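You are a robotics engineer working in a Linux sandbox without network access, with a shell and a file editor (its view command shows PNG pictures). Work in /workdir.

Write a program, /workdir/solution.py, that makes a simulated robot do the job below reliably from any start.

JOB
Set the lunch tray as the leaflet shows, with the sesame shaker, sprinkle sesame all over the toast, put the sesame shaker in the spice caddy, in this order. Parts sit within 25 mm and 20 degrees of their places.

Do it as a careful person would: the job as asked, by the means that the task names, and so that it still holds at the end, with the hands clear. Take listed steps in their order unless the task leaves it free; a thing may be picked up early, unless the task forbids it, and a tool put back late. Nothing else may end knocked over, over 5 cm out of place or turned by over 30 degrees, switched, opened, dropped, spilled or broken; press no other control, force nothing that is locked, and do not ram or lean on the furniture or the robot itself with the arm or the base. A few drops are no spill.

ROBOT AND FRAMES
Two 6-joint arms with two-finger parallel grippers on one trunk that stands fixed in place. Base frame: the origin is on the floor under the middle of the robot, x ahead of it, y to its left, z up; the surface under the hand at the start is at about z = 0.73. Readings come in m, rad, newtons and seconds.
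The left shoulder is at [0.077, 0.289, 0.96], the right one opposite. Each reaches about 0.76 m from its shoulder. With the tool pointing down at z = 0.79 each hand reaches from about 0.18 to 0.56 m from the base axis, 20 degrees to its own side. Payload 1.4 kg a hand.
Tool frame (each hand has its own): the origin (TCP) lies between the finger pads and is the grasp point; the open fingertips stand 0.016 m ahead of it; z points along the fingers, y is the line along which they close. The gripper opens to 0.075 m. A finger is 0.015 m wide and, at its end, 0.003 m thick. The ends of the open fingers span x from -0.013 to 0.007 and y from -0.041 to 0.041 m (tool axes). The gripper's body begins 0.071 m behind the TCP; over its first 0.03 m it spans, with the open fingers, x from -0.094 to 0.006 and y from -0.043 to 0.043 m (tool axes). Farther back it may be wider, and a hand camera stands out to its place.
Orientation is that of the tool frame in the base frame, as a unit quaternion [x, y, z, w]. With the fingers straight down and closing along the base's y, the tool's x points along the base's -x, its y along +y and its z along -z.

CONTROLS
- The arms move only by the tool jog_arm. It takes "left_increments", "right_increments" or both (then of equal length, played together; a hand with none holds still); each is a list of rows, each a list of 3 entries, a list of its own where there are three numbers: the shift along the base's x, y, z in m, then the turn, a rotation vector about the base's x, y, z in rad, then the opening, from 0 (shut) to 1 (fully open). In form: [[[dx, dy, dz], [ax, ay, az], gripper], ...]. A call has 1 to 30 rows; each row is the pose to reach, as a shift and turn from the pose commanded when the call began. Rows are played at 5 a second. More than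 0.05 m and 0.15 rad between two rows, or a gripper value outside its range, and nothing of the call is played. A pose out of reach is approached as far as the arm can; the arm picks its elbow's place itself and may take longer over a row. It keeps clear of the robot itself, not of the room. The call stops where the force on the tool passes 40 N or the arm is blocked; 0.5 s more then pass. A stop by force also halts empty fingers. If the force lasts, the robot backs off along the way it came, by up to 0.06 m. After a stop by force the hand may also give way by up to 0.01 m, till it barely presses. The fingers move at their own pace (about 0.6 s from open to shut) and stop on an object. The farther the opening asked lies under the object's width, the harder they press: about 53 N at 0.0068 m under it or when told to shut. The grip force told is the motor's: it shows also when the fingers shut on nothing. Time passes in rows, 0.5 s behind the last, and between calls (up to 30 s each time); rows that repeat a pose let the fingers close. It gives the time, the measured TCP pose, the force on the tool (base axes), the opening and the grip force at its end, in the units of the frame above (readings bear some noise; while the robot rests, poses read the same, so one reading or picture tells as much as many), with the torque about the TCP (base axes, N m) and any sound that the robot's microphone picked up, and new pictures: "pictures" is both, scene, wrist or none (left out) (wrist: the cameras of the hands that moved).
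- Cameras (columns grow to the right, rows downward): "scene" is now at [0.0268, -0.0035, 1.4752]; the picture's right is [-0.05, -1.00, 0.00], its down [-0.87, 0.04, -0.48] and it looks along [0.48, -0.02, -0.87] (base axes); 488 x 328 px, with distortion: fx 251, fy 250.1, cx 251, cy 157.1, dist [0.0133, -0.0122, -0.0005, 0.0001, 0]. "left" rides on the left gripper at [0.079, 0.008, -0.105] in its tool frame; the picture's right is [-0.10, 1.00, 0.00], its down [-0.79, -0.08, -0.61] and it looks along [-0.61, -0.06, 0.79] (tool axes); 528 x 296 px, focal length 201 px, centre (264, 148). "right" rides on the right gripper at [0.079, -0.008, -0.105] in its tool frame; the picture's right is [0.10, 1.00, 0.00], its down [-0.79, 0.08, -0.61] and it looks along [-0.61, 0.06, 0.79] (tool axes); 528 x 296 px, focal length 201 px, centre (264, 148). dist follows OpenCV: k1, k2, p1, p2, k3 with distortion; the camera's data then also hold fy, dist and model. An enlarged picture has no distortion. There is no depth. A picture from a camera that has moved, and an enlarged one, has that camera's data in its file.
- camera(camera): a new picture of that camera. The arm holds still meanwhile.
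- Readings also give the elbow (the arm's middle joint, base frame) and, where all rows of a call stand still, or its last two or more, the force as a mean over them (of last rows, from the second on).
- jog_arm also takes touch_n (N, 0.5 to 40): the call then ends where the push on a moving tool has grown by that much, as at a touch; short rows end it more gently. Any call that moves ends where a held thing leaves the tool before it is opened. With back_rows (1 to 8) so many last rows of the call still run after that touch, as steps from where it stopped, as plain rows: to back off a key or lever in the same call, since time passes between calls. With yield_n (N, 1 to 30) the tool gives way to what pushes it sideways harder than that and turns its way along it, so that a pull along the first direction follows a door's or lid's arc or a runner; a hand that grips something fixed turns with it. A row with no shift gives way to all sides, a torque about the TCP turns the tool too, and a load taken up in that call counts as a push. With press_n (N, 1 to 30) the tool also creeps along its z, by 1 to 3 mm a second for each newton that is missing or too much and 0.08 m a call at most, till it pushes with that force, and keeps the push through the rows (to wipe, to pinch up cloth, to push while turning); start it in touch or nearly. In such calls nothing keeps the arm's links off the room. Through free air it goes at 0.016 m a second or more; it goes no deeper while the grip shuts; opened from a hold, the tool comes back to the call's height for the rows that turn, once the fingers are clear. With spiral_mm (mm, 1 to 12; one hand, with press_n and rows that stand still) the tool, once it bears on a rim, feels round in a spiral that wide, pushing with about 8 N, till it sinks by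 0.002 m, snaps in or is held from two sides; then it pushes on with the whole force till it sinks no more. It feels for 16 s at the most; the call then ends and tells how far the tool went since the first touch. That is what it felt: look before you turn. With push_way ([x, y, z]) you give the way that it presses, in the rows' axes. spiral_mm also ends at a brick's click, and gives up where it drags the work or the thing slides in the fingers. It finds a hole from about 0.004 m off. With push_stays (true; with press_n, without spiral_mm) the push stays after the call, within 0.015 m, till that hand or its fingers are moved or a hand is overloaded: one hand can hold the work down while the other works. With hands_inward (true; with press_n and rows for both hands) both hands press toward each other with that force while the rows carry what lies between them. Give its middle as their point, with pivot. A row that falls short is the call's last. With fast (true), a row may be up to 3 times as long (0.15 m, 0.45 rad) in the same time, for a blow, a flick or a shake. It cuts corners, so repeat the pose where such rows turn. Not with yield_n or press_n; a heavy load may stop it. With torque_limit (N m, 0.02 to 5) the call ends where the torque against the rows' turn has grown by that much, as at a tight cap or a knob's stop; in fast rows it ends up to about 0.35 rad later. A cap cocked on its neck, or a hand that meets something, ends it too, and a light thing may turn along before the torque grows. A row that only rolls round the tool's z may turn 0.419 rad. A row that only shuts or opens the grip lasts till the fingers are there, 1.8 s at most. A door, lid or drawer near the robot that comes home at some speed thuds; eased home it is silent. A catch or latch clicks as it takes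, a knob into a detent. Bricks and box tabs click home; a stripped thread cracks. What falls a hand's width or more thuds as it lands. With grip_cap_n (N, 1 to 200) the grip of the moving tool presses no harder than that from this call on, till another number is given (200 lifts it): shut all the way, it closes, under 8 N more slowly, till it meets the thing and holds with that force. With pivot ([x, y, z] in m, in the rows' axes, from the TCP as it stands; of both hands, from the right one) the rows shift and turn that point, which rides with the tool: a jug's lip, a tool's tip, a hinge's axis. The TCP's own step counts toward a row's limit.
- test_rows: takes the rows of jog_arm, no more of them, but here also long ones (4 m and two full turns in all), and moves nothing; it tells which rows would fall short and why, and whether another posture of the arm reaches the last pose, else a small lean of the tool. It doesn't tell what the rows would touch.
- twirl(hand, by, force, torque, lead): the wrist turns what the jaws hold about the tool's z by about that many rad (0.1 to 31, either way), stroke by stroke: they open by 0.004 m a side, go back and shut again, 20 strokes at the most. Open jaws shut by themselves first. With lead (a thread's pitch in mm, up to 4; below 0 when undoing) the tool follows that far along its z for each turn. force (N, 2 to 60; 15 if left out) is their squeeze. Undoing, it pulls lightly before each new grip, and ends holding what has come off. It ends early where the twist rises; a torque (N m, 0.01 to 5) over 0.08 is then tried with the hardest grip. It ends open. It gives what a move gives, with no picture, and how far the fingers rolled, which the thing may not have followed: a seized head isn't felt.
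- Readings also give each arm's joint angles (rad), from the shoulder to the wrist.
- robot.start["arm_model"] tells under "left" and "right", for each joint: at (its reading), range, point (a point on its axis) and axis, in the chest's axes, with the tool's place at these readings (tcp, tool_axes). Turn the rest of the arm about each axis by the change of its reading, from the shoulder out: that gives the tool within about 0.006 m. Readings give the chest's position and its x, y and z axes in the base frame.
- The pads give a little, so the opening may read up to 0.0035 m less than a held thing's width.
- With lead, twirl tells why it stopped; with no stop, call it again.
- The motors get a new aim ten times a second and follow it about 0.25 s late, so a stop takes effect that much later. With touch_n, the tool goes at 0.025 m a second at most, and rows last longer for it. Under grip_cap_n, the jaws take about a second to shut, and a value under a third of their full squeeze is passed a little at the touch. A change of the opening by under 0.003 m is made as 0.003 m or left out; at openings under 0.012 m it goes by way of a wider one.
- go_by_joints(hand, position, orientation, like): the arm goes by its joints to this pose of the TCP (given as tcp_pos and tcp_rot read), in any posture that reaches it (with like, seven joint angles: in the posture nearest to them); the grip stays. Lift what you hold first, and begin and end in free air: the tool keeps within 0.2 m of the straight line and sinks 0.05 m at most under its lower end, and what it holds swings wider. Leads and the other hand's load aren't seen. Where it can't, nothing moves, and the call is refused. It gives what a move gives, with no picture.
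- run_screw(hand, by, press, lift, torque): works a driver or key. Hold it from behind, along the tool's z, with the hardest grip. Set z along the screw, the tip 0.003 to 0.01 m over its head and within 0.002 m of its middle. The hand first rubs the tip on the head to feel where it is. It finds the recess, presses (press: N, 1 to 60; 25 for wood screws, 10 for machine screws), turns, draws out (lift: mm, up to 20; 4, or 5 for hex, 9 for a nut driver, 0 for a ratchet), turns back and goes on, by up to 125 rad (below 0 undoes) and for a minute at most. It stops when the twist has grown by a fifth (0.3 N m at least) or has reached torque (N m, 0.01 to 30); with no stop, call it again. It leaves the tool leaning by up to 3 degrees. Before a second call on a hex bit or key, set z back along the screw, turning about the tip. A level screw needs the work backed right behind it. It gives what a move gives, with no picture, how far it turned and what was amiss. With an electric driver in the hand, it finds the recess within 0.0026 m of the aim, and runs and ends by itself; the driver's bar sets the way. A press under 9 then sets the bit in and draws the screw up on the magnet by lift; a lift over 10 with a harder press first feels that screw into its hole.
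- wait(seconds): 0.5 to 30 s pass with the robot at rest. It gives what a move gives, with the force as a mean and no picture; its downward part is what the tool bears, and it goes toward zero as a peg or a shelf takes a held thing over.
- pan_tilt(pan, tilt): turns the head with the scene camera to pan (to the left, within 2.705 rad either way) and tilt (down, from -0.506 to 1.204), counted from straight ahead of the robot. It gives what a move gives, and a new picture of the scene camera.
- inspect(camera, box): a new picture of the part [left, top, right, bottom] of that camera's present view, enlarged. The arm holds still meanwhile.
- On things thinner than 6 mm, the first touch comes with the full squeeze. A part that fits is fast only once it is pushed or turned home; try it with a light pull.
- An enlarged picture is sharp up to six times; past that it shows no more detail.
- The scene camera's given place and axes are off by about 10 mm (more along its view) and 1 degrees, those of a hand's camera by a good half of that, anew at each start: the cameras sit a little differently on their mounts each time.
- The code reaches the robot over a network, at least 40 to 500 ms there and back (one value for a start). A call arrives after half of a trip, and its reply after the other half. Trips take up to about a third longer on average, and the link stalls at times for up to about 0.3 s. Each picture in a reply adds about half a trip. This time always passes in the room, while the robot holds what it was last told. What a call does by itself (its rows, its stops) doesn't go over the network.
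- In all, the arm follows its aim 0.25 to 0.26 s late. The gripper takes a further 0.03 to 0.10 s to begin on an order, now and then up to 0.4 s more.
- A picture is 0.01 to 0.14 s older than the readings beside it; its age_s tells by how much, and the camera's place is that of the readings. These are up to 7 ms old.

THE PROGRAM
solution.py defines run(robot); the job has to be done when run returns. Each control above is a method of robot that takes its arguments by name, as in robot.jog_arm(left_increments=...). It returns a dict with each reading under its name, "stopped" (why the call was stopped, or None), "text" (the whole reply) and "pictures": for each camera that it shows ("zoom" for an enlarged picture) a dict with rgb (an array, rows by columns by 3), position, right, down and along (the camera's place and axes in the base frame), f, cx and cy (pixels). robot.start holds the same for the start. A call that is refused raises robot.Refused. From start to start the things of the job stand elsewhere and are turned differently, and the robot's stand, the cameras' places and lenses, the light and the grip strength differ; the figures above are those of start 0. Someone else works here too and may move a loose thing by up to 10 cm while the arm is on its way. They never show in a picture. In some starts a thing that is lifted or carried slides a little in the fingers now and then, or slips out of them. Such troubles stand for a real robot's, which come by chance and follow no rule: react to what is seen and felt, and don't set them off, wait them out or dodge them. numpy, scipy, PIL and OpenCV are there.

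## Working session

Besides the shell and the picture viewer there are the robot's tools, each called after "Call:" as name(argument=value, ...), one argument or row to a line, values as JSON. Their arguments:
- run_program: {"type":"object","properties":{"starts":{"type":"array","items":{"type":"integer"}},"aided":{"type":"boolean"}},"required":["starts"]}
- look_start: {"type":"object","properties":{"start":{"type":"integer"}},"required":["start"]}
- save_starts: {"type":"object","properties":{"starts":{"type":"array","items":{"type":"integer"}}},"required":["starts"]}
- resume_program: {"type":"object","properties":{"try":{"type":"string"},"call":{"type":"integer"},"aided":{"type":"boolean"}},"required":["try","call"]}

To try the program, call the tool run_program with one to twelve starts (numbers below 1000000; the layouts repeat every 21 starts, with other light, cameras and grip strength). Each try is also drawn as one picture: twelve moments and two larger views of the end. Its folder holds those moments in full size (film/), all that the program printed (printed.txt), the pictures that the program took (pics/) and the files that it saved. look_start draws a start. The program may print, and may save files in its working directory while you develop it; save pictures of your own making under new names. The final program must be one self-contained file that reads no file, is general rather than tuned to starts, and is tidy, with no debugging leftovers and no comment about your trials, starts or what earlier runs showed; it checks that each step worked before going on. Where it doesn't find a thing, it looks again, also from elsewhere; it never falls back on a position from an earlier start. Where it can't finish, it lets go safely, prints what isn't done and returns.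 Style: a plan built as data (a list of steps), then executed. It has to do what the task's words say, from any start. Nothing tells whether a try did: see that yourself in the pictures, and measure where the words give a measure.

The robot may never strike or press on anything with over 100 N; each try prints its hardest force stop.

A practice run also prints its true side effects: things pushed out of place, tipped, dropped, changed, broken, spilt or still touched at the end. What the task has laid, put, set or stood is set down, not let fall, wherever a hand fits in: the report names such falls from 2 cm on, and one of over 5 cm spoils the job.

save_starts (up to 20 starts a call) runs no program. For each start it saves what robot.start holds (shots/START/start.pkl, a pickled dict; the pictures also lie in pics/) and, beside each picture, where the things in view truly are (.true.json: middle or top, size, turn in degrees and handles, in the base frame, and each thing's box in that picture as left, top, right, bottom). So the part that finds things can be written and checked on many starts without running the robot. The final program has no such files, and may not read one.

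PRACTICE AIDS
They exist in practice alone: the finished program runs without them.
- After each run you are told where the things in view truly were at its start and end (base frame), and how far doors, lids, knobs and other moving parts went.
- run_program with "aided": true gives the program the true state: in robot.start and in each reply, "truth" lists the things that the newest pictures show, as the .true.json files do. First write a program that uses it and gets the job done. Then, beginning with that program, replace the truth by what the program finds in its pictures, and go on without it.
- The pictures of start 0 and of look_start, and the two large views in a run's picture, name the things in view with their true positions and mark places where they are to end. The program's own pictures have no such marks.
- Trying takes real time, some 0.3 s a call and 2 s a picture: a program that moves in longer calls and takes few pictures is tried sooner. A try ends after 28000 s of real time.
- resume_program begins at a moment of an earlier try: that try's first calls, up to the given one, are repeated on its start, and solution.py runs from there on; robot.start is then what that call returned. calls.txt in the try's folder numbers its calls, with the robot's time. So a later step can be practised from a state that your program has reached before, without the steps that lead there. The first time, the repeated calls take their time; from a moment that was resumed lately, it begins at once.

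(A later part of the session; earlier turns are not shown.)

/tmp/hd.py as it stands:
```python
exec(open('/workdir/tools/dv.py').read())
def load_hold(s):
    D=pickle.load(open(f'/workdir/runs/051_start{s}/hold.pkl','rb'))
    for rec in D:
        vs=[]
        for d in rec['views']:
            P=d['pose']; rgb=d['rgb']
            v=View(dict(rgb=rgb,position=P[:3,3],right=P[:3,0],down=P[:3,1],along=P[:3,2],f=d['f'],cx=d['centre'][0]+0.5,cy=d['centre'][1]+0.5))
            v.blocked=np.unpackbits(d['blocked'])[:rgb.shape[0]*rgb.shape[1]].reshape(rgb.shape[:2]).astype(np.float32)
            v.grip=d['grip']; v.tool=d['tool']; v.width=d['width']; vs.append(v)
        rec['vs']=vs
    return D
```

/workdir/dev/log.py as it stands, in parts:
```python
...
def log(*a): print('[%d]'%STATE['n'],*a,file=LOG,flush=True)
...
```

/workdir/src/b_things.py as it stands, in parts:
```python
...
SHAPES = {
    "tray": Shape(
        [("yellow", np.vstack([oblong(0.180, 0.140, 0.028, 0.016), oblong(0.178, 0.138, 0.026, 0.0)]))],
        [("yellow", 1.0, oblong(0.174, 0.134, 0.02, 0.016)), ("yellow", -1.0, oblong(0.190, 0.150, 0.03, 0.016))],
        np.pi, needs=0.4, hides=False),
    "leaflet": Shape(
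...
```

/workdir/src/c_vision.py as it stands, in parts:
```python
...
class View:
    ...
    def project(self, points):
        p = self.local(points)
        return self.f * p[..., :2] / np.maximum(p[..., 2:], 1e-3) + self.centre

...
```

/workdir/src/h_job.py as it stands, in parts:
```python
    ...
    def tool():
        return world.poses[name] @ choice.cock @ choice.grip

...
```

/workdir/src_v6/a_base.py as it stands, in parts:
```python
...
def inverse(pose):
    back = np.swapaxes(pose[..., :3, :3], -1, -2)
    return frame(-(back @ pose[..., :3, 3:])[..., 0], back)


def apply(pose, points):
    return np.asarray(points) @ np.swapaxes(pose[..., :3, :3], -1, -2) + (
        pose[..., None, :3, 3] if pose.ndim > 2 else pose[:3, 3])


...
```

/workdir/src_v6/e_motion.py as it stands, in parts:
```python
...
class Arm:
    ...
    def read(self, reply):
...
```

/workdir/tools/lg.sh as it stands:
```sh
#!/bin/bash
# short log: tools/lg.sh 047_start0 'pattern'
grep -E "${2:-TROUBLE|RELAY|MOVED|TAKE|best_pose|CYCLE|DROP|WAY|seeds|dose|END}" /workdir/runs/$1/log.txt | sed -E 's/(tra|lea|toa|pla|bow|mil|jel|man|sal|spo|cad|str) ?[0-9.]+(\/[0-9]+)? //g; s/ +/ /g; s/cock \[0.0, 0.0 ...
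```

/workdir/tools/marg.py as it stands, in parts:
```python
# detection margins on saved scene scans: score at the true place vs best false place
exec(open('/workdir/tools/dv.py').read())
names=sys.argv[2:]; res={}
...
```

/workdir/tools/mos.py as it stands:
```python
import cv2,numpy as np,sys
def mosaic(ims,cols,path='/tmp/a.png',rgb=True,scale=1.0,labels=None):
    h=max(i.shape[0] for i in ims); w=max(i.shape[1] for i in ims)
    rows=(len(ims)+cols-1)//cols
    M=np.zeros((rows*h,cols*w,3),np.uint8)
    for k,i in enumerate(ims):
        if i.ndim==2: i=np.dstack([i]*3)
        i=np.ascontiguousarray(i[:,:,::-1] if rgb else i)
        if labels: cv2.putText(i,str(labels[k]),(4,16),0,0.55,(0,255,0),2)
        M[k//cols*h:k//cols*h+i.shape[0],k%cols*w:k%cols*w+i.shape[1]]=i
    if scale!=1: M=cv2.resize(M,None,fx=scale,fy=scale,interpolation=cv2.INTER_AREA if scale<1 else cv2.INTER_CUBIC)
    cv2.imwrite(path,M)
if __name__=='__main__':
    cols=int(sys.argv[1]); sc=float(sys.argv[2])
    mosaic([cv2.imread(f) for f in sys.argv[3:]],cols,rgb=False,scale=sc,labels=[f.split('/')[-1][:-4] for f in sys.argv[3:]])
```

View /tmp/a.png

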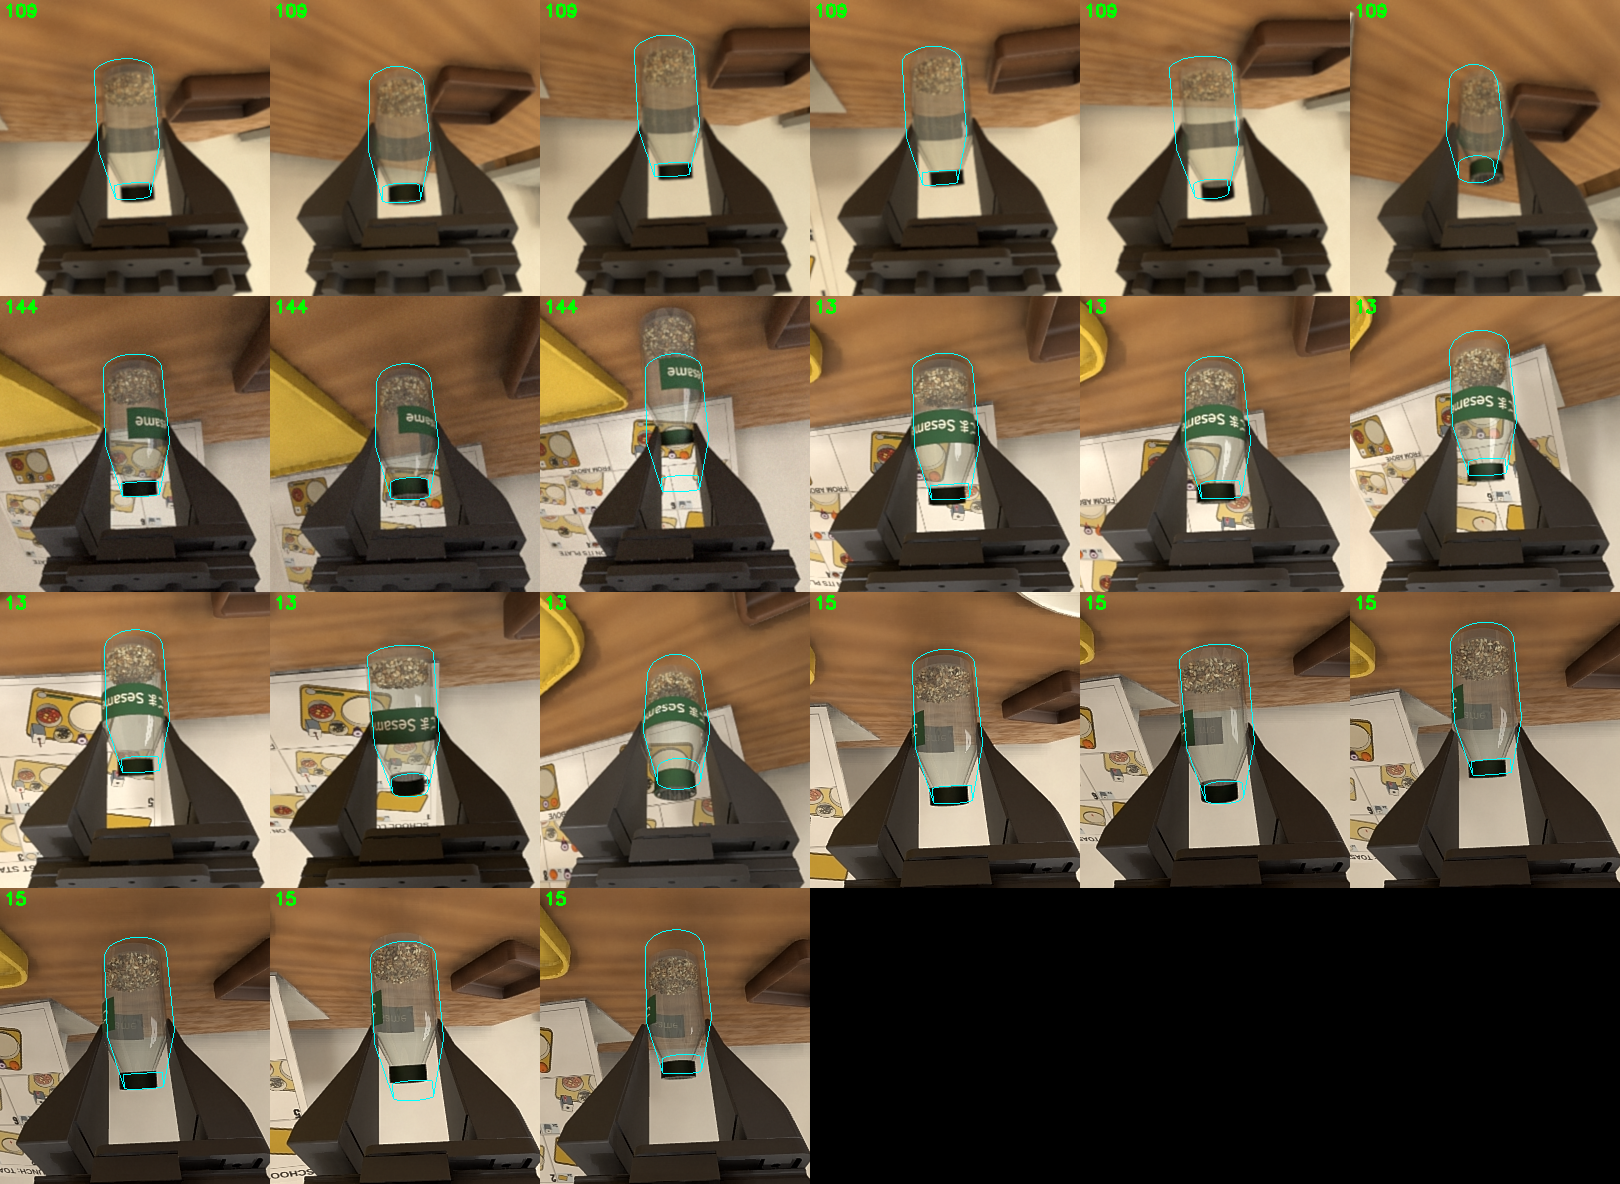

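```bash
cd /workdir; for s in 109 144 13 15; do echo == $s; tools/lg.sh 051_start$s 'TROUBLE|TAKE|  ! |look . shaker' 150 | head -12; done; for d in runs/050_start*; do echo $d; grep -E "TAKE shaker|dose" $d/log.txt | cut -c1-130 | head -2; done
```

```text
== 109
[30] TAKE shaker left tilt 47 at [-0.2 0.8 54.1] cost 0.5 cpu 5
[32] TROUBLE the shaker isn't where it was
[32] look l shaker d [0 0 0 0 0 0] sha 0.25/16 | shaker pos [589.9 208.1 729.8] tilt 0.0 TRUE [0.599, 0.219, 0.773] z0 0.73 tilt 0 yaw 116.0
[40] TAKE shaker left tilt 47 at [-1.9 -1.1 52.6] cost 0.3 cpu 6
[43] look l shaker d [ 3 -2 4 -4 -10 -8] sha 0.81/16 | shaker pos [589.7 209.5 730. ] tilt 0.0 TRUE [0.599, 0.219, 0.773] z0 0.73 tilt 0 yaw 116.0
[45] look l shaker d [ 0 -1 0 0 -1 -1] sha 0.69/16 | shaker pos [589.7 210.1 730. ] tilt 0.0 TRUE [0.599, 0.219, 0.773] z0 0.73 tilt 0 yaw 116.0
[129] TAKE milk right tilt 24 at [ 1.7 -0. 51.4] cost 0.1 cpu 8
== 144
[30] TAKE shaker left tilt 47 at [-0. -0.8 54.1] cost 0.4 cpu 5
[33] TROUBLE the shaker isn't where it was
[33] look l shaker d [0 0 0 0 0 0] sha 0.25/16 | shaker pos [470.3 323.6 729.9] tilt 0.0 TRUE [0.476, 0.335, 0.773] z0 0.73 tilt 0 yaw -176.0
[42] TAKE shaker left tilt 41 at [-2. 0.5 52.9] cost 0.3 cpu 7
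[44] look l shaker d [ 2 -2 1 -10 0 -2] sha 0.75/16 | shaker pos [469.5 325. 730. ] tilt 0.0 TRUE [0.476, 0.335, 0.773] z0 0.73 tilt 0 yaw -176.0
[46] look l shaker d [ 0 0 1 0 -1 0] sha 0.81/16 | shaker pos [467.4 325.3 729.9] tilt 0.0 TRUE [0.476, 0.335, 0.773] z0 0.73 tilt 0 yaw -176.0
[71] ! jog_arm stopped in row 7 (left hand): the arm was blocked; the commanded pose is now the measured one stops so far: 1 | stopped in row 7 (left 
[71] TROUBLE the left arm was stopped: stopped in row 7 (left hand): the arm was blocked; the commanded pose is now the measured one
[72] ! jog_arm None stops so far: 1
[73] ! jog_arm None stops so far: 1
[74] ! jog_arm None stops so far: 1
[80] TAKE milk right tilt 41 at [-2.1 0. 50.9] cost 0.8 cpu 8
== 13
[30] TAKE shaker left tilt 47 at [-0.4 -0.7 54.1] cost 1.1 cpu 5
[33] TROUBLE the shaker isn't where it was
[33] look l shaker d [0 0 0 0 0 0] sha 0.25/16 | shaker pos [571.3 253.5 729.9] tilt 0.0 TRUE [0.573, 0.237, 0.773] z0 0.73 tilt 0 yaw -110.0
[42] TAKE shaker left tilt 41 at [-2. 0.5 52.9] cost 0.3 cpu 6
[44] look l shaker d [ 4 -1 5 -3 -12 -5] sha 0.88/16 | shaker pos [569.9 250. 730. ] tilt 0.0 TRUE [0.573, 0.237, 0.773] z0 0.73 tilt 0 yaw -110.0
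[46] look l shaker d [-1 1 2 -1 -6 -4] sha 0.81/16 | shaker pos [569.4 251.7 730. ] tilt 0.0 TRUE [0.573, 0.237, 0.773] z0 0.73 tilt 0 yaw -110.0
[121] TAKE milk right tilt 24 at [-0.1 0. 52.2] cost 0.1 cpu 8
[158] ! jog_arm stopped in row 5 (right hand): the held thing left the tool; the commanded pose is now the measured one stopped in row 5 (right hand):
[158] TROUBLE the right arm was stopped: stopped in row 5 (right hand): the held thing left the tool; the commanded pose is now the measured one
== 15
[30] TAKE shaker left tilt 47 at [-0.4 -0.7 54.1] cost 0.4 cpu 5
[33] TROUBLE the shaker isn't where it was
[33] look l shaker d [0 0 0 0 0 0] sha 0.25/16 | shaker pos [535.5 208.1 729.9] tilt 0.0 TRUE [0.521, 0.208, 0.773] z0 0.73 tilt 0 yaw 37.0
[42] TAKE shaker left tilt 41 at [-2. -0.5 52.9] cost 0.3 cpu 6
[44] look l shaker d [ 1 1 3 4 -7 0] sha 0.88/16 | shaker pos [534.7 206.4 730. ] tilt 0.0 TRUE [0.521, 0.208, 0.773] z0 0.73 tilt 0 yaw 37.0
[46] look l shaker d [ 0 -1 0 -1 0 -2] sha 0.81/16 | shaker pos [534. 206.8 729.9] tilt 0.0 TRUE [0.521, 0.208, 0.773] z0 0.73 tilt 0 yaw 37.0
[121] TAKE milk right tilt 47 at [-2.1 0. 50.6] cost 0.3 cpu 8
runs/050_start1
[323] TAKE shaker left tilt 56 at [-2.1  0.6 52.3] cock [0.0, 0.0, 0.0] cost 5.1 cpu 24
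[361]   dose spots [0 1 2 3 4] tips [121.  122.2 123.4 124.6 125.8] way [60. 10.] mouth [66. 68. 76. 77. 74.]
runs/050_start109
[383] TAKE shaker left tilt 56 at [-2.1  0.6 52.3] cock [0.0, 0.0, 0.0] cost 4.6 cpu 26
[417]   dose spots [0 1 2 3 4] tips [121.  122.2 123.4 124.6 125.8] way [60. 20.] mouth [77. 86. 70. 71. 84.]
runs/050_start11
[377] TAKE shaker left tilt 56 at [-1.9  1.1 52.3] cock [0.0, 0.0, 0.0] cost 5.0 cpu 32
[409]   dose spots [0 1 2 3 4] tips [121.  122.2 123.4 124.6 125.8] way [60. 10.] mouth [76. 77. 85. 77. 78.]
runs/050_start12
runs/050_start13
[358] TAKE shaker left tilt 56 at [-2.1  0.6 52.3] cock [0.0, 0.0, 0.0] cost 4.6 cpu 33
[391]   dose spots [0 1 2 3 4] tips [121.  122.2 123.4 124.6 125.8] way [60. 10.] mouth [65. 75. 66. 69. 72.]
runs/050_start14
[338] TAKE shaker left tilt 47 at [-0.2  0.8 54.1] cock [0.0, 0.0, 0.0] cost 4.7 cpu 24
[381] TAKE shaker left tilt 52 at [-0.7  0.7 54. ] cock [0.0, 0.0, 0.0] cost 4.2 cpu 31
runs/050_start144
[508] TAKE shaker left tilt 56 at [-2.1  0.6 52.3] cock [0.0, 0.0, 0.0] cost 4.3 cpu 39
[539]   dose spots [0 1 2 3 4] tips [121.  122.2 123.4 124.6 125.8] way [70.  0.] mouth [72. 71. 72. 75. 77.]
runs/050_start15
[391] TAKE shaker left tilt 56 at [-2.1  0.6 52.3] cock [0.0, 0.0, 0.0] cost 5.6 cpu 27
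[426]   dose spots [0 1 2 3 4] tips [121.  122.2 123.4 124.6 125.8] way [220.  20.] mouth [63. 65. 64. 65. 97.]
runs/050_start16
[347] TAKE shaker left tilt 56 at [-1.9  1.1 52.3] cock [0.0, 0.0, 0.0] cost 5.8 cpu 24
[378]   dose spots [0 1 2 3 4] tips [121.  122.2 123.4 124.6 125.8] way [230.  50.] mouth [76. 86. 87. 80. 79.]
runs/050_start19
[375] TAKE shaker left tilt 52 at [-0.2  0.9 54. ] cock [0.0, 0.0, 0.0] cost 4.4 cpu 27
[407]   dose spots [0 1 2 3 4] tips [121.  122.2 123.4 124.6 125.8] way [80. 60.] mouth [69. 69. 71. 76. 78.]
```

```bash
cd /workdir; cat > /tmp/h2.py <<'E'
exec(open('/workdir/tools/dv.py').read())
import re
ims=[];labs=[]
for s in (109,144,13,15):
    f=sorted(glob.glob(f'runs/051_start{s}/v03[23].jpg'))[0]; ims.append(cv2.imread(f)[:,100:430,::-1]); labs.append(f[5:])
for s in (1,109,11,14,144,15,16,19):
    L=open(f'runs/050_start{s}/log.txt').read().split('\n')
    k=[i for i,l in enumerate(L) if 'dose' in l][0]
    l=[l for l in L[:k] if 'look' in l][-1]; n=int(l[1:l.index(']')]); print(s,l[-110:])
    ims.append(cv2.imread(f'runs/050_start{s}/v{n:03d}.jpg')[:,100:430,::-1]); labs.append(f'{s} {n}')
mosaic(ims,4,'/tmp/a.png',labels=labs,scale=1.3)
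E
python3 /tmp/h2.py
```

```text
1 32 sha 0.60/20 | shaker pos [402.6 110.4 768.7] tilt 0.2 TRUE [0.392, 0.122, 0.812] z0 0.769 tilt 0 yaw -143.0
109 4/14 sha 0.42/19 | shaker pos [381.1  81.3 768.6] tilt 0.6 TRUE [0.396, 0.089, 0.814] z0 0.77 tilt 0 yaw 127.0
11 19 sha 0.68/19 | shaker pos [442.5 135.6 769.5] tilt 0.5 TRUE [0.438, 0.152, 0.812] z0 0.769 tilt 1 yaw -179.0
14 /54 sha 0.69/26 | shaker pos [390.6  68.  761.2] tilt 0.9 TRUE [0.391, 0.082, 0.804] z0 0.761 tilt 1 yaw -38.0
144 40/20 sha 0.53/19 | shaker pos [451.  211.3 768. ] tilt 0.5 TRUE [0.46, 0.219, 0.813] z0 0.77 tilt 0 yaw 163.0
15 73/30 sha 0.60/20 | shaker pos [432.  229.9 740.8] tilt 0.5 TRUE [0.418, 0.231, 0.784] z0 0.74 tilt 1 yaw 55.0
16 0/10 sha 0.68/19 | shaker pos [339.1 181.  744. ] tilt 1.3 TRUE [0.341, 0.191, 0.789] z0 0.745 tilt 1 yaw 70.0
19 0/8 sha 0.57/23 | shaker pos [278.5 122.6 766.6] tilt 0.1 TRUE [0.261, 0.119, 0.802] z0 0.758 tilt 2 yaw 120.0
```

View /tmp/a.png

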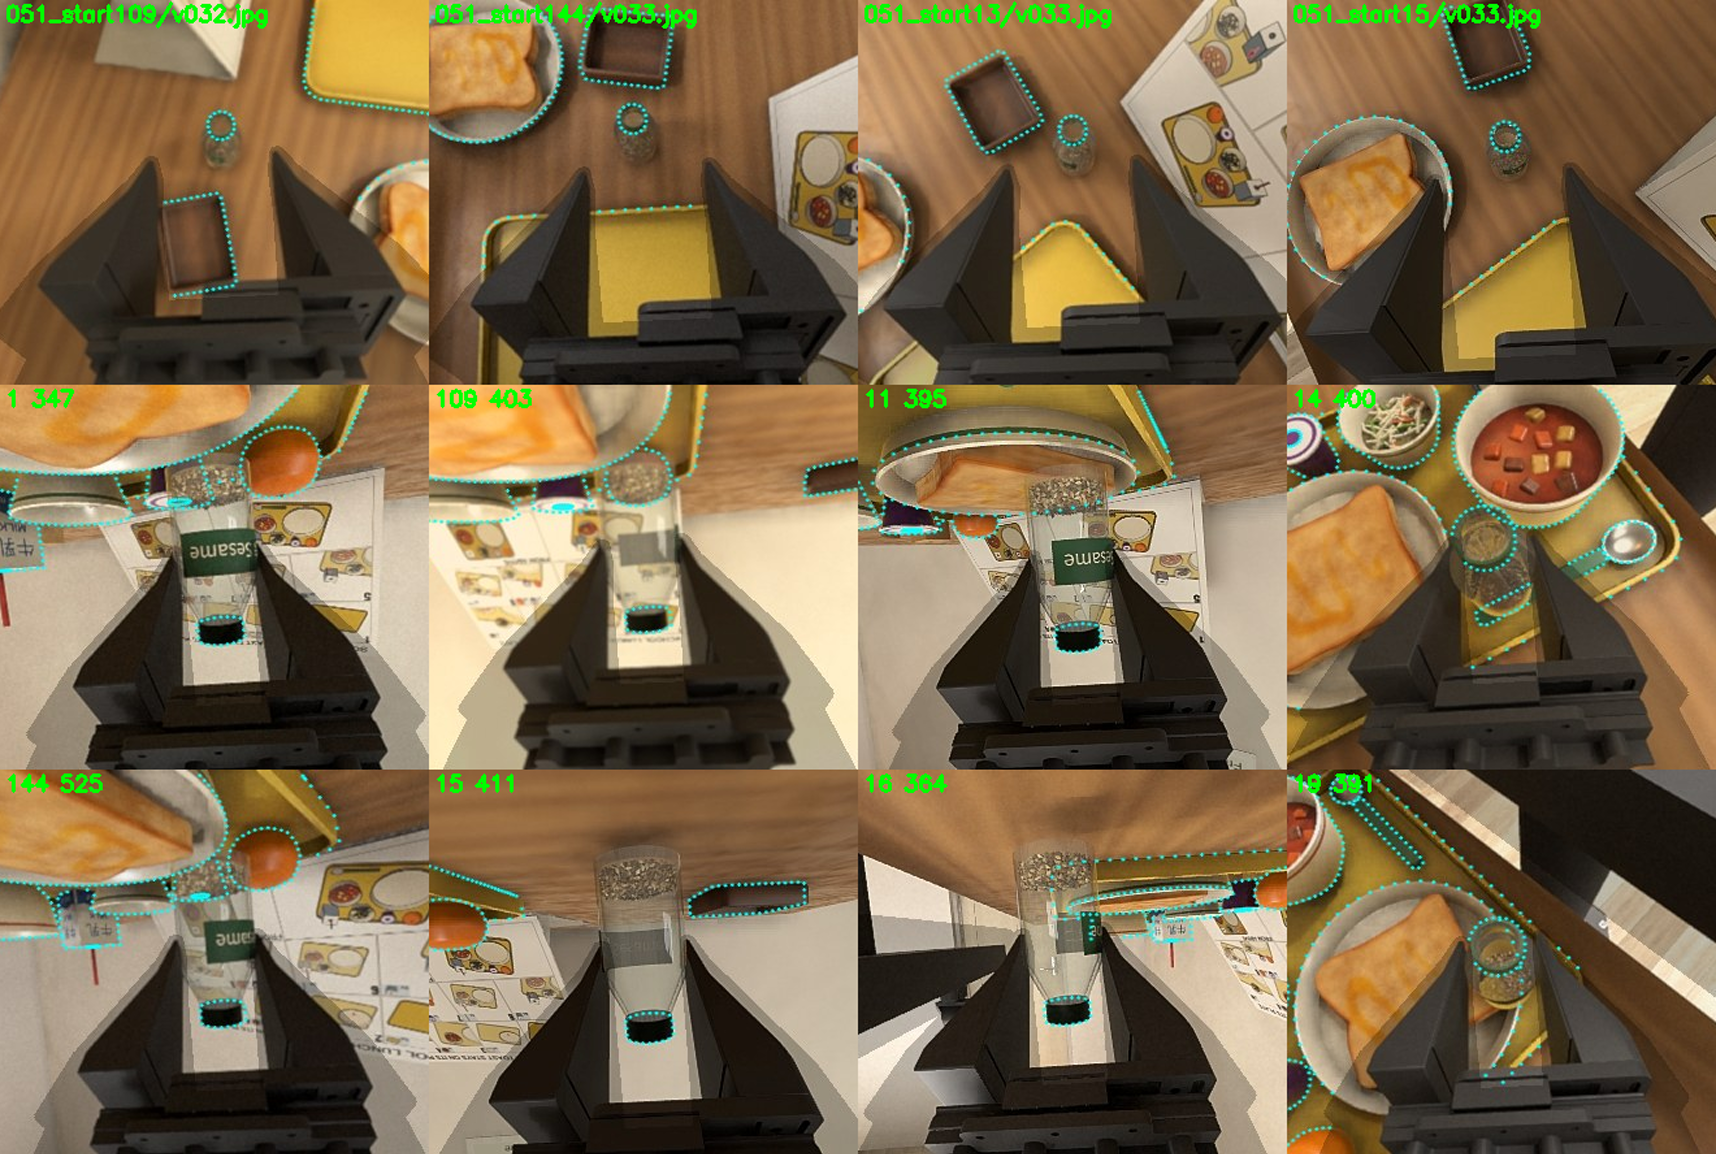

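```bash
cd /workdir; cat tools/slides.py; python3 tools/slides.py '0[345]?' | tail -60
```

```text
import re,glob,sys
import numpy as np
for f in sorted(glob.glob('/workdir/runs/%s_start*/log.txt'%sys.argv[1])):
    held=None; last=None; out=[]
    for l in open(f):
        n=l.split()[0]
        m=re.search(r'TAKE (.+?) (left|right) tilt (\d+)',l)
        if m: name=m.group(1); tl=m.group(3); held=None; last=None; k=0
        if 'fingers' in l and 'grip' in l:
            g=float(re.search(r'grip (\S+)',l).group(1)); held=name if g>0.6 and ('fingers 0.000' in l or name=='straw') else None; t0=n
        if 'slipped' in l and 'DROP' not in prev: out.append('%s SLIP %s(t%s) took%s'%(n,name,tl,t0)); held=None
        m=re.search(r'\| (\S+) pos \[(.*?)\] tilt (\S+) TRUE \[(.*?)\] z0 (\S+) tilt (\S+)',l)
        if m and held==m.group(1):
            z=float(m.group(2).split()[2]); dz=float(m.group(5))*1000-z; dt=float(m.group(6))-float(m.group(3))
            if (dz<-7 or abs(dt)>8) and (last is None or abs(dz-last)>5): out.append('%s %s(t%s) dz %.0f dtilt %.0f z %.0f took%s'%(n,held,tl,dz,dt,z-730,t0)); last=dz
        prev=l
    print(f.split('/')[-2],' ; '.join(out))
030_start0 
030_start1 [141] SLIP milk(t0) took[135]
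032_start1 [145] milk(t0) dz -11 dtilt 1 z 29 took[140] ; [195] straw(t34) dz -42 dtilt -5 z 47 took[192] ; [201] straw(t34) dz -85 dtilt -0 z 90 took[192] ; [272] straw(t34) dz -10 dtilt -1 z 15 took[192]
032_start2 
032_start3 [277] straw(t24) dz 16 dtilt 10 z 90 took[198]
032_start4 [212] straw(t12) dz -38 dtilt -2 z 43 took[208] ; [215] straw(t12) dz -84 dtilt -0 z 89 took[208] ; [287] straw(t12) dz -8 dtilt -0 z 13 took[208]
034_start1 
034_start2 
034_start3 
034_start4 
034_start7 
034_start8 [40] SLIP milk(t0) took[32]
035_start0 
036_start0 
037_start0 
038_start0 
039_start0 
040_start1 [447] SLIP shaker(t56) took[330]
040_start2 [743] SLIP spoon(t12) took[734] ; [862] SLIP mandarin(t12) took[861]
040_start3 [331] spoon(t14) dz -10 dtilt 8 z 25 took[312]
040_start4 [261] SLIP mandarin(t34) took[254] ; [527] shaker(t56) dz -10 dtilt -0 z 10 took[524] ; [533] shaker(t56) dz -131 dtilt -1 z 131 took[524] ; [683] shaker(t56) dz -32 dtilt -0 z 32 took[524]
045_start0 
045_start10 
045_start5 [336] SLIP spoon(t12) took[332] ; [450] shaker(t56) dz -1 dtilt 10 z 37 took[388] ; [599] SLIP shaker(t56) took[388]
045_start6 [79] SLIP bowl(t11) took[73] ; [138] salad(t21) dz -41 dtilt -2 z 37 took[134] ; [146] salad(t21) dz -9 dtilt 3 z 32 took[134] ; [533] spoon(t31) dz -8 dtilt 1 z 28 took[522] ; [560] SLIP shaker(t56) took[555]
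045_start7 
045_start8 [118] SLIP salad(t17) took[113] ; [287] mandarin(t33) dz -1 dtilt 8 z 38 took[272] ; [383] shaker(t56) dz -18 dtilt 5 z 40 took[372] ; [400] SLIP shaker(t56) took[372]
047_start0 [36] SLIP shaker(t56) took[36] ; [200] SLIP shaker(t52) took[200] ; [287] SLIP shaker(t56) took[287]
048_start11 [676] mandarin(t33) dz -1 dtilt 10 z 28 took[664]
048_start14 [243] mandarin(t33) dz -2 dtilt 9 z 26 took[228] ; [285] SLIP jelly(t41) took[280] ; [364] spoon(t14) dz -8 dtilt 4 z 31 took[358] ; [373] spoon(t14) dz -13 dtilt 6 z 77 took[358] ; [459] shaker(t47) dz 0 dtilt 11 z 31 took[405]
048_start16 [319] jelly(t33) dz 2 dtilt 11 z 38 took[307] ; [355] spoon(t24) dz -8 dtilt 3 z 28 took[347]
048_start17 [107] salad(t17) dz -9 dtilt -0 z 10 took[104] ; [338] spoon(t28) dz -7 dtilt 6 z 30 took[327]
048_start2 
048_start3 [190] straw(t24) dz -42 dtilt -4 z 47 took[187] ; [197] straw(t24) dz -83 dtilt -0 z 88 took[187] ; [197] SLIP straw(t24) took[187]
048_start7 
048_start9 [40] SLIP plate(t17) took[27] ; [366] spoon(t25) dz -7 dtilt 5 z 23 took[354] ; [474] shaker(t52) dz -8 dtilt 14 z 37 took[421] ; [496] shaker(t52) dz -14 dtilt 20 z 12 took[421]
049_start11 [466] jelly(t0) dz -10 dtilt -1 z 21 took[462] ; [471] SLIP jelly(t0) took[471]
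049_start13 [159] SLIP milk(t12) took[159] ; [191] milk(t12) dz -28 dtilt 5 z 57 took[184] ; [196] milk(t12) dz -22 dtilt -0 z 26 took[184] ; [246] SLIP straw(t24) took[246] ; [385] SLIP jelly(t41) took[385]
049_start16 [229] SLIP milk(t12) took[229]
049_start4 [137] SLIP milk(t0) took[137] ; [269] SLIP straw(t12) took[269] ; [469] mandarin(t33) dz -2 dtilt 9 z 27 took[458] ; [503] SLIP jelly(t24) took[503]
050_start1 [234] mandarin(t33) dz -8 dtilt 4 z 7 took[232] ; [369] shaker(t56) dz -6 dtilt 11 z 36 took[335] ; [599] shaker(t52) dz -6 dtilt 15 z 11 took[524]
050_start109 [77] bowl(t11) dz -13 dtilt -0 z 13 took[73] ; [79] SLIP bowl(t11) took[73] ; [425] shaker(t56) dz -4 dtilt 9 z 39 took[393]
050_start11 
050_start12 [149] milk(t33) dz -31 dtilt 2 z 31 took[142] ; [164] milk(t33) dz -18 dtilt 2 z 20 took[142] ; [176] milk(t33) dz -12 dtilt 1 z 13 took[142] ; [245] milk(t47) dz -14 dtilt 4 z 15 took[235]
050_start13 [156] SLIP milk(t12) took[150] ; [376] shaker(t56) dz -21 dtilt 27 z 28 took[367] ; [439] shaker(t56) dz -14 dtilt 60 z 13 took[367] ; [743] shaker(t52) dz -13 dtilt -1 z 13 took[735]
050_start14 [316] spoon(t14) dz -10 dtilt 2 z 77 took[306] ; [364] SLIP shaker(t47) took[351]
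050_start144 [354] mandarin(t33) dz -13 dtilt 3 z 11 took[352]
050_start15 [46] SLIP plate(t17) took[38] ; [476] shaker(t56) dz -8 dtilt 8 z 36 took[400]
050_start16 
050_start19 [272] SLIP mandarin(t33) took[262] ; [363] spoon(t24) dz -7 dtilt 3 z 25 took[352] ; [385] shaker(t52) dz -11 dtilt 1 z 11 took[382]
051_start109 
051_start13 
051_start144 
051_start15 
```

```bash
cd /workdir; awk '/^\[35[89]\]|^\[36[0-9]\]|^\[37[0-9]\]|^\[38[0-9]\]/' runs/050_start13/log.txt | sed -E 's/(tra|lea|toa|pla|bow|mil|jel|man|sal|spo|cad|str) ?[0-9.]+(\/[0-9]+)? //g' | cut -c1-200; echo; awk '/^\[1[34][0-9]\]|^\[15[0-2]\]/' runs/050_start12/log.txt | sed -E 's/(tra|lea|toa|pla|bow|jel|man|sal|spo|cad|str) ?[0-9.]+(\/[0-9]+)? //g' | cut -c1-200; ls runs/050_start13/v3[5-9]*; sed -n '140,158p' runs/050_start12/calls.txt | cut -c1-220
```

```text
[358] sticks_out True
[358] scan missing  sha0.72 cad0.81
[358] TAKE shaker left tilt 56 at [-2.1  0.6 52.3] cock [0.0, 0.0, 0.0] cost 4.6 cpu 33
[361] look l shaker d [ 2  0  3 -1 -8  1] sha 0.88/16 | shaker pos [567.9 250.4 729.9] tilt 0.0 TRUE [0.573, 0.237, 0.773] z0 0.73 tilt 0 yaw -110.0
[363] look l shaker d [ 0  1  1  1 -3 -1] sha 0.81/16 | shaker pos [564.  250.9 729.8] tilt 0.0 TRUE [0.573, 0.237, 0.773] z0 0.73 tilt 0 yaw -110.0
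[367]   fingers 0.000 width 0.0413 grip 21.1 F [ 0.2 -0.1  2.3]
[370] look l None d [-2  0 -2 -1  5  1] sha 0.40/20 | shaker pos [561.  250.1 740.1] tilt 0.5 TRUE [0.572, 0.234, 0.785] z0 0.741 tilt 0 yaw -111.0
[372]   travel heights [12. 12.] cost 0.16
[373] seeds [0 0 0 0 0 0 0 0 0] n 35 on 1 
[375]   MOVED toast plate [372.  57. 744.] -> [383.  38. 744.] tilt 0 yaw -102.0 -94.0
[375]   travel heights [13.3 28.2] cost 0.33
[376] look l plate d [ 2  0  0 -1 -7  3] sha 0.00/20 | shaker pos [238.7 -10.7 757.8] tilt 0.6 TRUE [0.242, -0.031, 0.787] z0 0.737 tilt 28 yaw 177.0

[131] scan missing  mil0.89 sha0.67 cad0.83
[131] TAKE milk right tilt 33 at [ 0.   1.9 51.1] cock [0.0, 0.0, 0.0] cost 0.5 cpu 12
[133] look r milk d [ 0  0 -1  0  2 -1] mil 1.00/57 | milk pos [ 632.4 -449.2  730.1] tilt 0.0 TRUE [0.644, -0.451, 0.766] z0 0.73 tilt 0 yaw 156.0
[134]   reach err [-2.2 -1.3  0.2 -2.  -3.1 -8.3] F [-0.1  0.   0.5]
[135] look r milk d [ 0  1 -2  2  1  0] mil 1.00/85 | milk pos [ 632.  -449.7  730.4] tilt 0.0 TRUE [0.644, -0.451, 0.766] z0 0.73 tilt 0 yaw 156.0
[138]   reach err [ 2.2 -1.3  0.9 -0.6 -6.2  8. ] F [ 4.7 -1.  -0.1]
[141]   reach err [-1.9  1.9  0.1  3.1  7.7  9.5] F [ 2.7 -1.1  0.9]
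[142]   fingers 0.000 width 0.0528 grip 11.1 F [-0.7  0.1 -0.6]
[146] look r None d [-1  1 -2 -1  4  2] mil 0.52/48 | milk pos [ 633.5 -451.8  742.1] tilt 2.8 TRUE [0.643, -0.45, 0.779] z0 0.743 tilt 1 yaw 155.0
[148]   MOVED lunch tray [479.  -1. 738.] -> [487.  46. 738.] tilt 0 yaw -90.0 -83.0
[148]   MOVED toast plate [446.  69. 744.] -> [446. 112. 744.] tilt 0 yaw -121.0 -114.0
[148]   MOVED goulash bowl [ 454. -106.  762.] -> [474. -61. 762.] tilt 0 yaw -23.0 -16.0
[148]   MOVED sprout salad dish [563. -25. 751.] -> [573.  31. 751.] tilt 0 yaw -88.0 -81.0
[148]   MOVED school spoon [ 559. -422.  746.] -> [ 480. -360.  746.] tilt 0 yaw -94.0 -98.0
[148]   MOVED spoon rest [ 560. -414.  736.] -> [ 473. -348.  736.] tilt 0 yaw -94.0 -100.0
[148]   travel heights [22.7 28. ] cost 0.38
[149] look r tray d [ 1 -2  1 -6 -2 -2] mil 0.22/46 | milk pos [ 556.1 -149.8  761.2] tilt 3.1 TRUE [0.576, -0.153, 0.769] z0 0.73 tilt 5 yaw 179.0
[150]   MOVED lunch tray [487.  46. 738.] -> [484.  57. 738.] tilt 0 yaw -83.0 -83.0
[150]   MOVED toast plate [446. 112. 744.] -> [442. 122. 744.] tilt 0 yaw -114.0 -114.0
[150]   MOVED goulash bowl [474. -61. 762.] -> [472. -51. 762.] tilt 0 yaw -16.0 -16.0
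[150]   MOVED sprout salad dish [573.  31. 751.] -> [570.  43. 751.] tilt 0 yaw -81.0 -81.0
[150]   MOVED sesame shaker [490. 249. 773.] -> [487. 260. 773.] tilt 0 yaw -156.0 -157.0
[152]   MOVED lunch tray [484.  57. 738.] -> [482.  66. 738.] tilt 0 yaw -83.0 -82.0
[152]   MOVED toast plate [442. 123. 744.] -> [439. 131. 744.] tilt 0 yaw -114.0 -113.0
[152]   MOVED goulash bowl [472. -50. 762.] -> [471. -42. 762.] tilt 0 yaw -16.0 -15.0
[152]   MOVED sprout salad dish [570.  43. 751.] -> [568.  52. 751.] tilt 0 yaw -81.0 -80.0
[152]   MOVED sesame shaker [487. 260. 773.] -> [485. 269. 773.] tilt 0 yaw -157.0 -159.0
[152]   reach err [  1.5  -4.4   0.4 -23.   -6.7  -3. ] F [-4.1 -4.6 -1.9]
runs/050_start13/v358.jpg
runs/050_start13/v361.jpg
runs/050_start13/v363.jpg
runs/050_start13/v370.jpg
runs/050_start13/v376.jpg
runs/050_start13/v398.jpg
140 259.8 s jog_arm
141 261.2 s jog_arm
142 265.1 s jog_arm
143 266.9 s jog_arm
144 268.6 s jog_arm
145 270.0 s jog_arm
146 270.2 s camera
147 272.3 s jog_arm
148 277.8 s jog_arm
149 277.9 s camera
150 280.1 s jog_arm
151 281.7 s jog_arm
152 283.2 s jog_arm
153 283.3 s camera
154 285.3 s jog_arm
155 288.9 s jog_arm
156 289.2 s inspect
157 289.4 s inspect
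158 289.6 s inspect
```

```bash
cd /workdir; cat > /tmp/h1.py <<'E'
exec(open('/tmp/hd.py').read())
ims=[];labs=[]
for s in (109,144,13,15):
    for rec in load_hold(s):
        if rec['name']=='milk':
          for v in rec['vs'][:5]:
            im=v.rgb.astype(np.uint8).copy()
            pose=v.tool@inverse(v.grip)
            for _,pts in SHAPES['milk'].outlines:
                cv2.polylines(im,[cv2.convexHull(np.int32(v.project(apply(pose,pts))))],True,(0,255,255),1)
            ims.append(im[0:270,130:400]); labs.append(str(s))
for f in ('050_start12/v146','050_start12/v149'): ims.append(cv2.imread(f'runs/{f}.jpg')[0:270,130:400,::-1]); labs.append(f)
mosaic(ims,5,'/tmp/a.png',labels=labs)
E
python3 /tmp/h1.py
```

```text
(no output)
```

View /tmp/a.png

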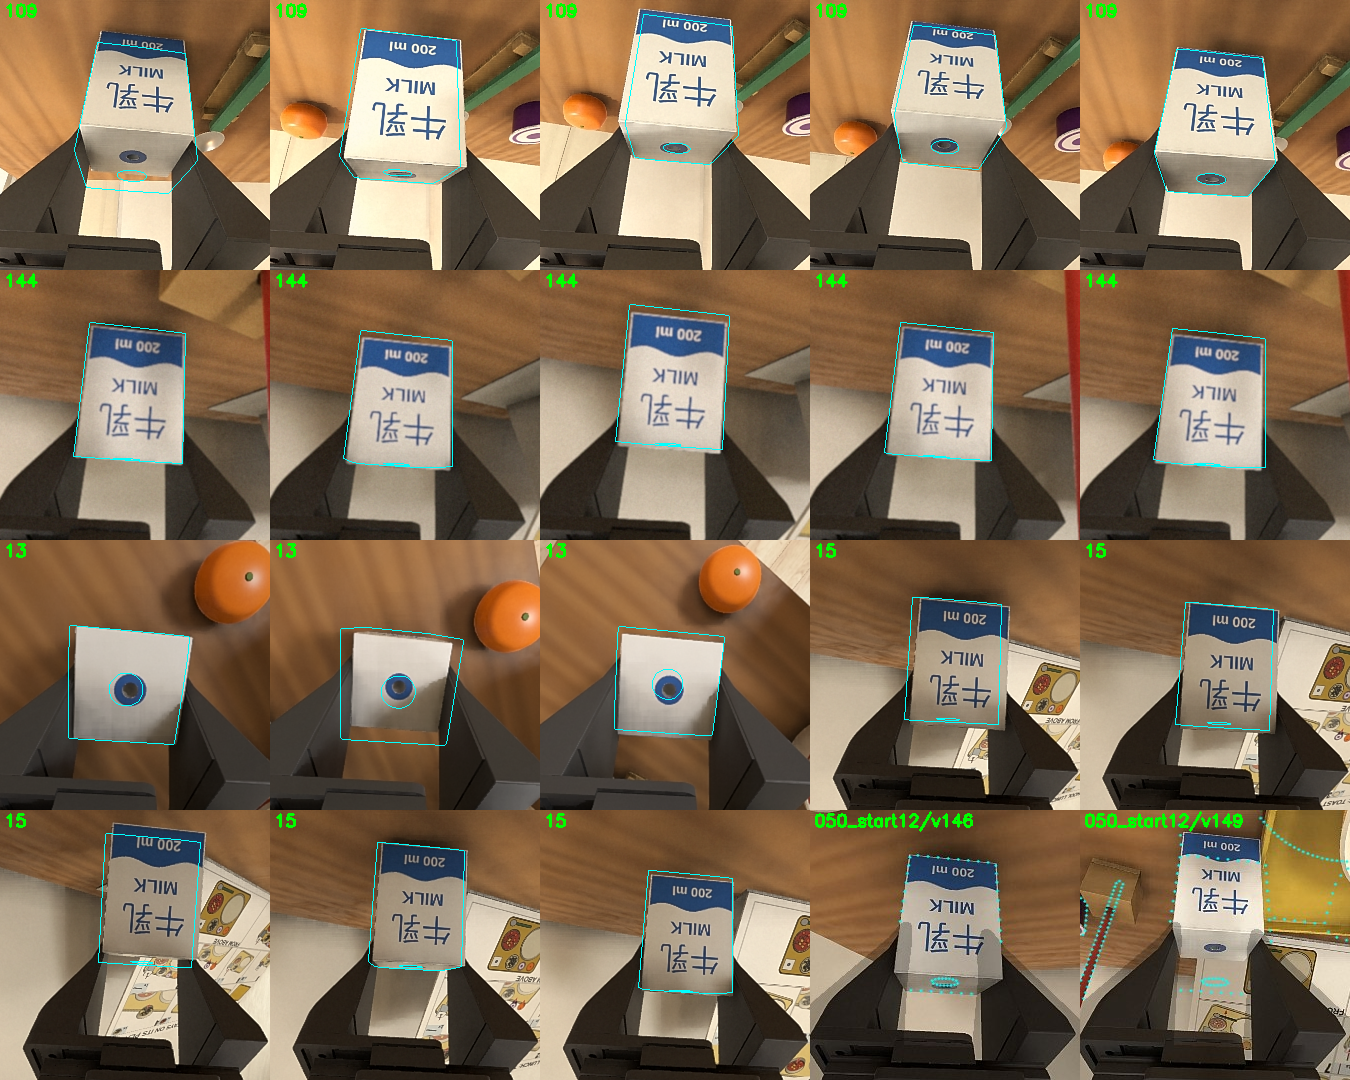

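```bash
cd /workdir; F='s/(tra|lea|toa|pla|bow|jel|man|sal|spo|cad|str) ?[0-9.]+(\/[0-9]+)? //g'; awk '/^\[12[5-9]\]|^\[1[34][0-9]\]/' runs/050_start144/log.txt | sed -E "$F" | cut -c1-200; grep -n "MOVED.*\(holder\|straw\)" runs/045_start6/log.txt | head -3;  ls runs/050_start144/s1*.pkl runs/045_start6/s*.pkl; python3 tools/mos.py 3 1 $(ls runs/050_start144/v1[34][0-9].jpg | tail -6)
```

```text
[127] scan missing  mil0.97 sha0.75 cad0.85
[127] TAKE milk right tilt 33 at [-1.9  0.  51.1] cock [0.0, 0.0, 0.0] cost 1.7 cpu 12
[130] look r milk d [0 0 0 1 0 0] mil 1.00/60 | milk pos [ 655.3 -199.3  730. ] tilt 0.0 TRUE [0.663, -0.188, 0.766] z0 0.73 tilt 0 yaw -84.0
[132] look r milk d [-1  0  0  1  2  1] mil 0.88/83 | milk pos [ 657.2 -199.9  730. ] tilt 0.0 TRUE [0.663, -0.188, 0.766] z0 0.73 tilt 0 yaw -84.0
[137]   fingers 0.000 width 0.0527 grip 9.8 F [ 1.7  0.8 -0.2]
[140] look r None d [0 0 0 0 0 0] mil 0.53/49 | milk pos [ 657.3 -198.   740. ] tilt 0.6 TRUE [0.662, -0.188, 0.776] z0 0.74 tilt 0 yaw -84.0
[142]   MOVED drinking straw [ 569. -172.  797.] -> [ 534. -177.  797.] tilt 4 yaw -102.0 -141.0
[142]   MOVED straw holder [ 569. -172.  747.] -> [ 534. -180.  747.] tilt 0 yaw -102.0 -149.0
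[142]   travel heights [ 12.6 126.2] cost 0.81
[143] look r tray d [ 0  0  0 -1 -2  1] mil 0.31/48 | milk pos [524.1 -67.5 861.2] tilt 0.6 TRUE [0.528, -0.056, 0.898] z0 0.862 tilt 1 yaw -90.0
[146] look r tray d [ 0  0  0  1 -1  0] mil 0.29/48 | milk pos [521.1 -66.3 862.2] tilt 0.2 TRUE [0.525, -0.054, 0.899] z0 0.863 tilt 1 yaw -90.0
218:[531]   MOVED straw holder [ 606. -209.  747.] -> [ 553. -206.  747.] tilt 0 yaw -72.0 -154.0
runs/045_start6/s009.pkl
runs/045_start6/s055.pkl
runs/045_start6/s086.pkl
runs/045_start6/s121.pkl
runs/045_start6/s170.pkl
runs/045_start6/s207.pkl
runs/045_start6/s257.pkl
runs/045_start6/s263.pkl
runs/045_start6/s274.pkl
runs/045_start6/s280.pkl
runs/045_start6/s291.pkl
runs/045_start6/s297.pkl
runs/045_start6/s300.pkl
runs/045_start6/s304.pkl
runs/045_start6/s316.pkl
runs/045_start6/s327.pkl
runs/045_start6/s330.pkl
runs/045_start6/s334.pkl
runs/045_start6/s346.pkl
runs/045_start6/s349.pkl
runs/045_start6/s353.pkl
runs/045_start6/s365.pkl
runs/045_start6/s376.pkl
runs/045_start6/s412.pkl
runs/045_start6/s442.pkl
runs/045_start6/s478.pkl
runs/045_start6/s511.pkl
runs/045_start6/s548.pkl
runs/045_start6/s568.pkl
runs/045_start6/s714.pkl
runs/045_start6/s732.pkl
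runs/050_start144/s127.pkl
runs/050_start144/s163.pkl
runs/050_start144/s174.pkl
```

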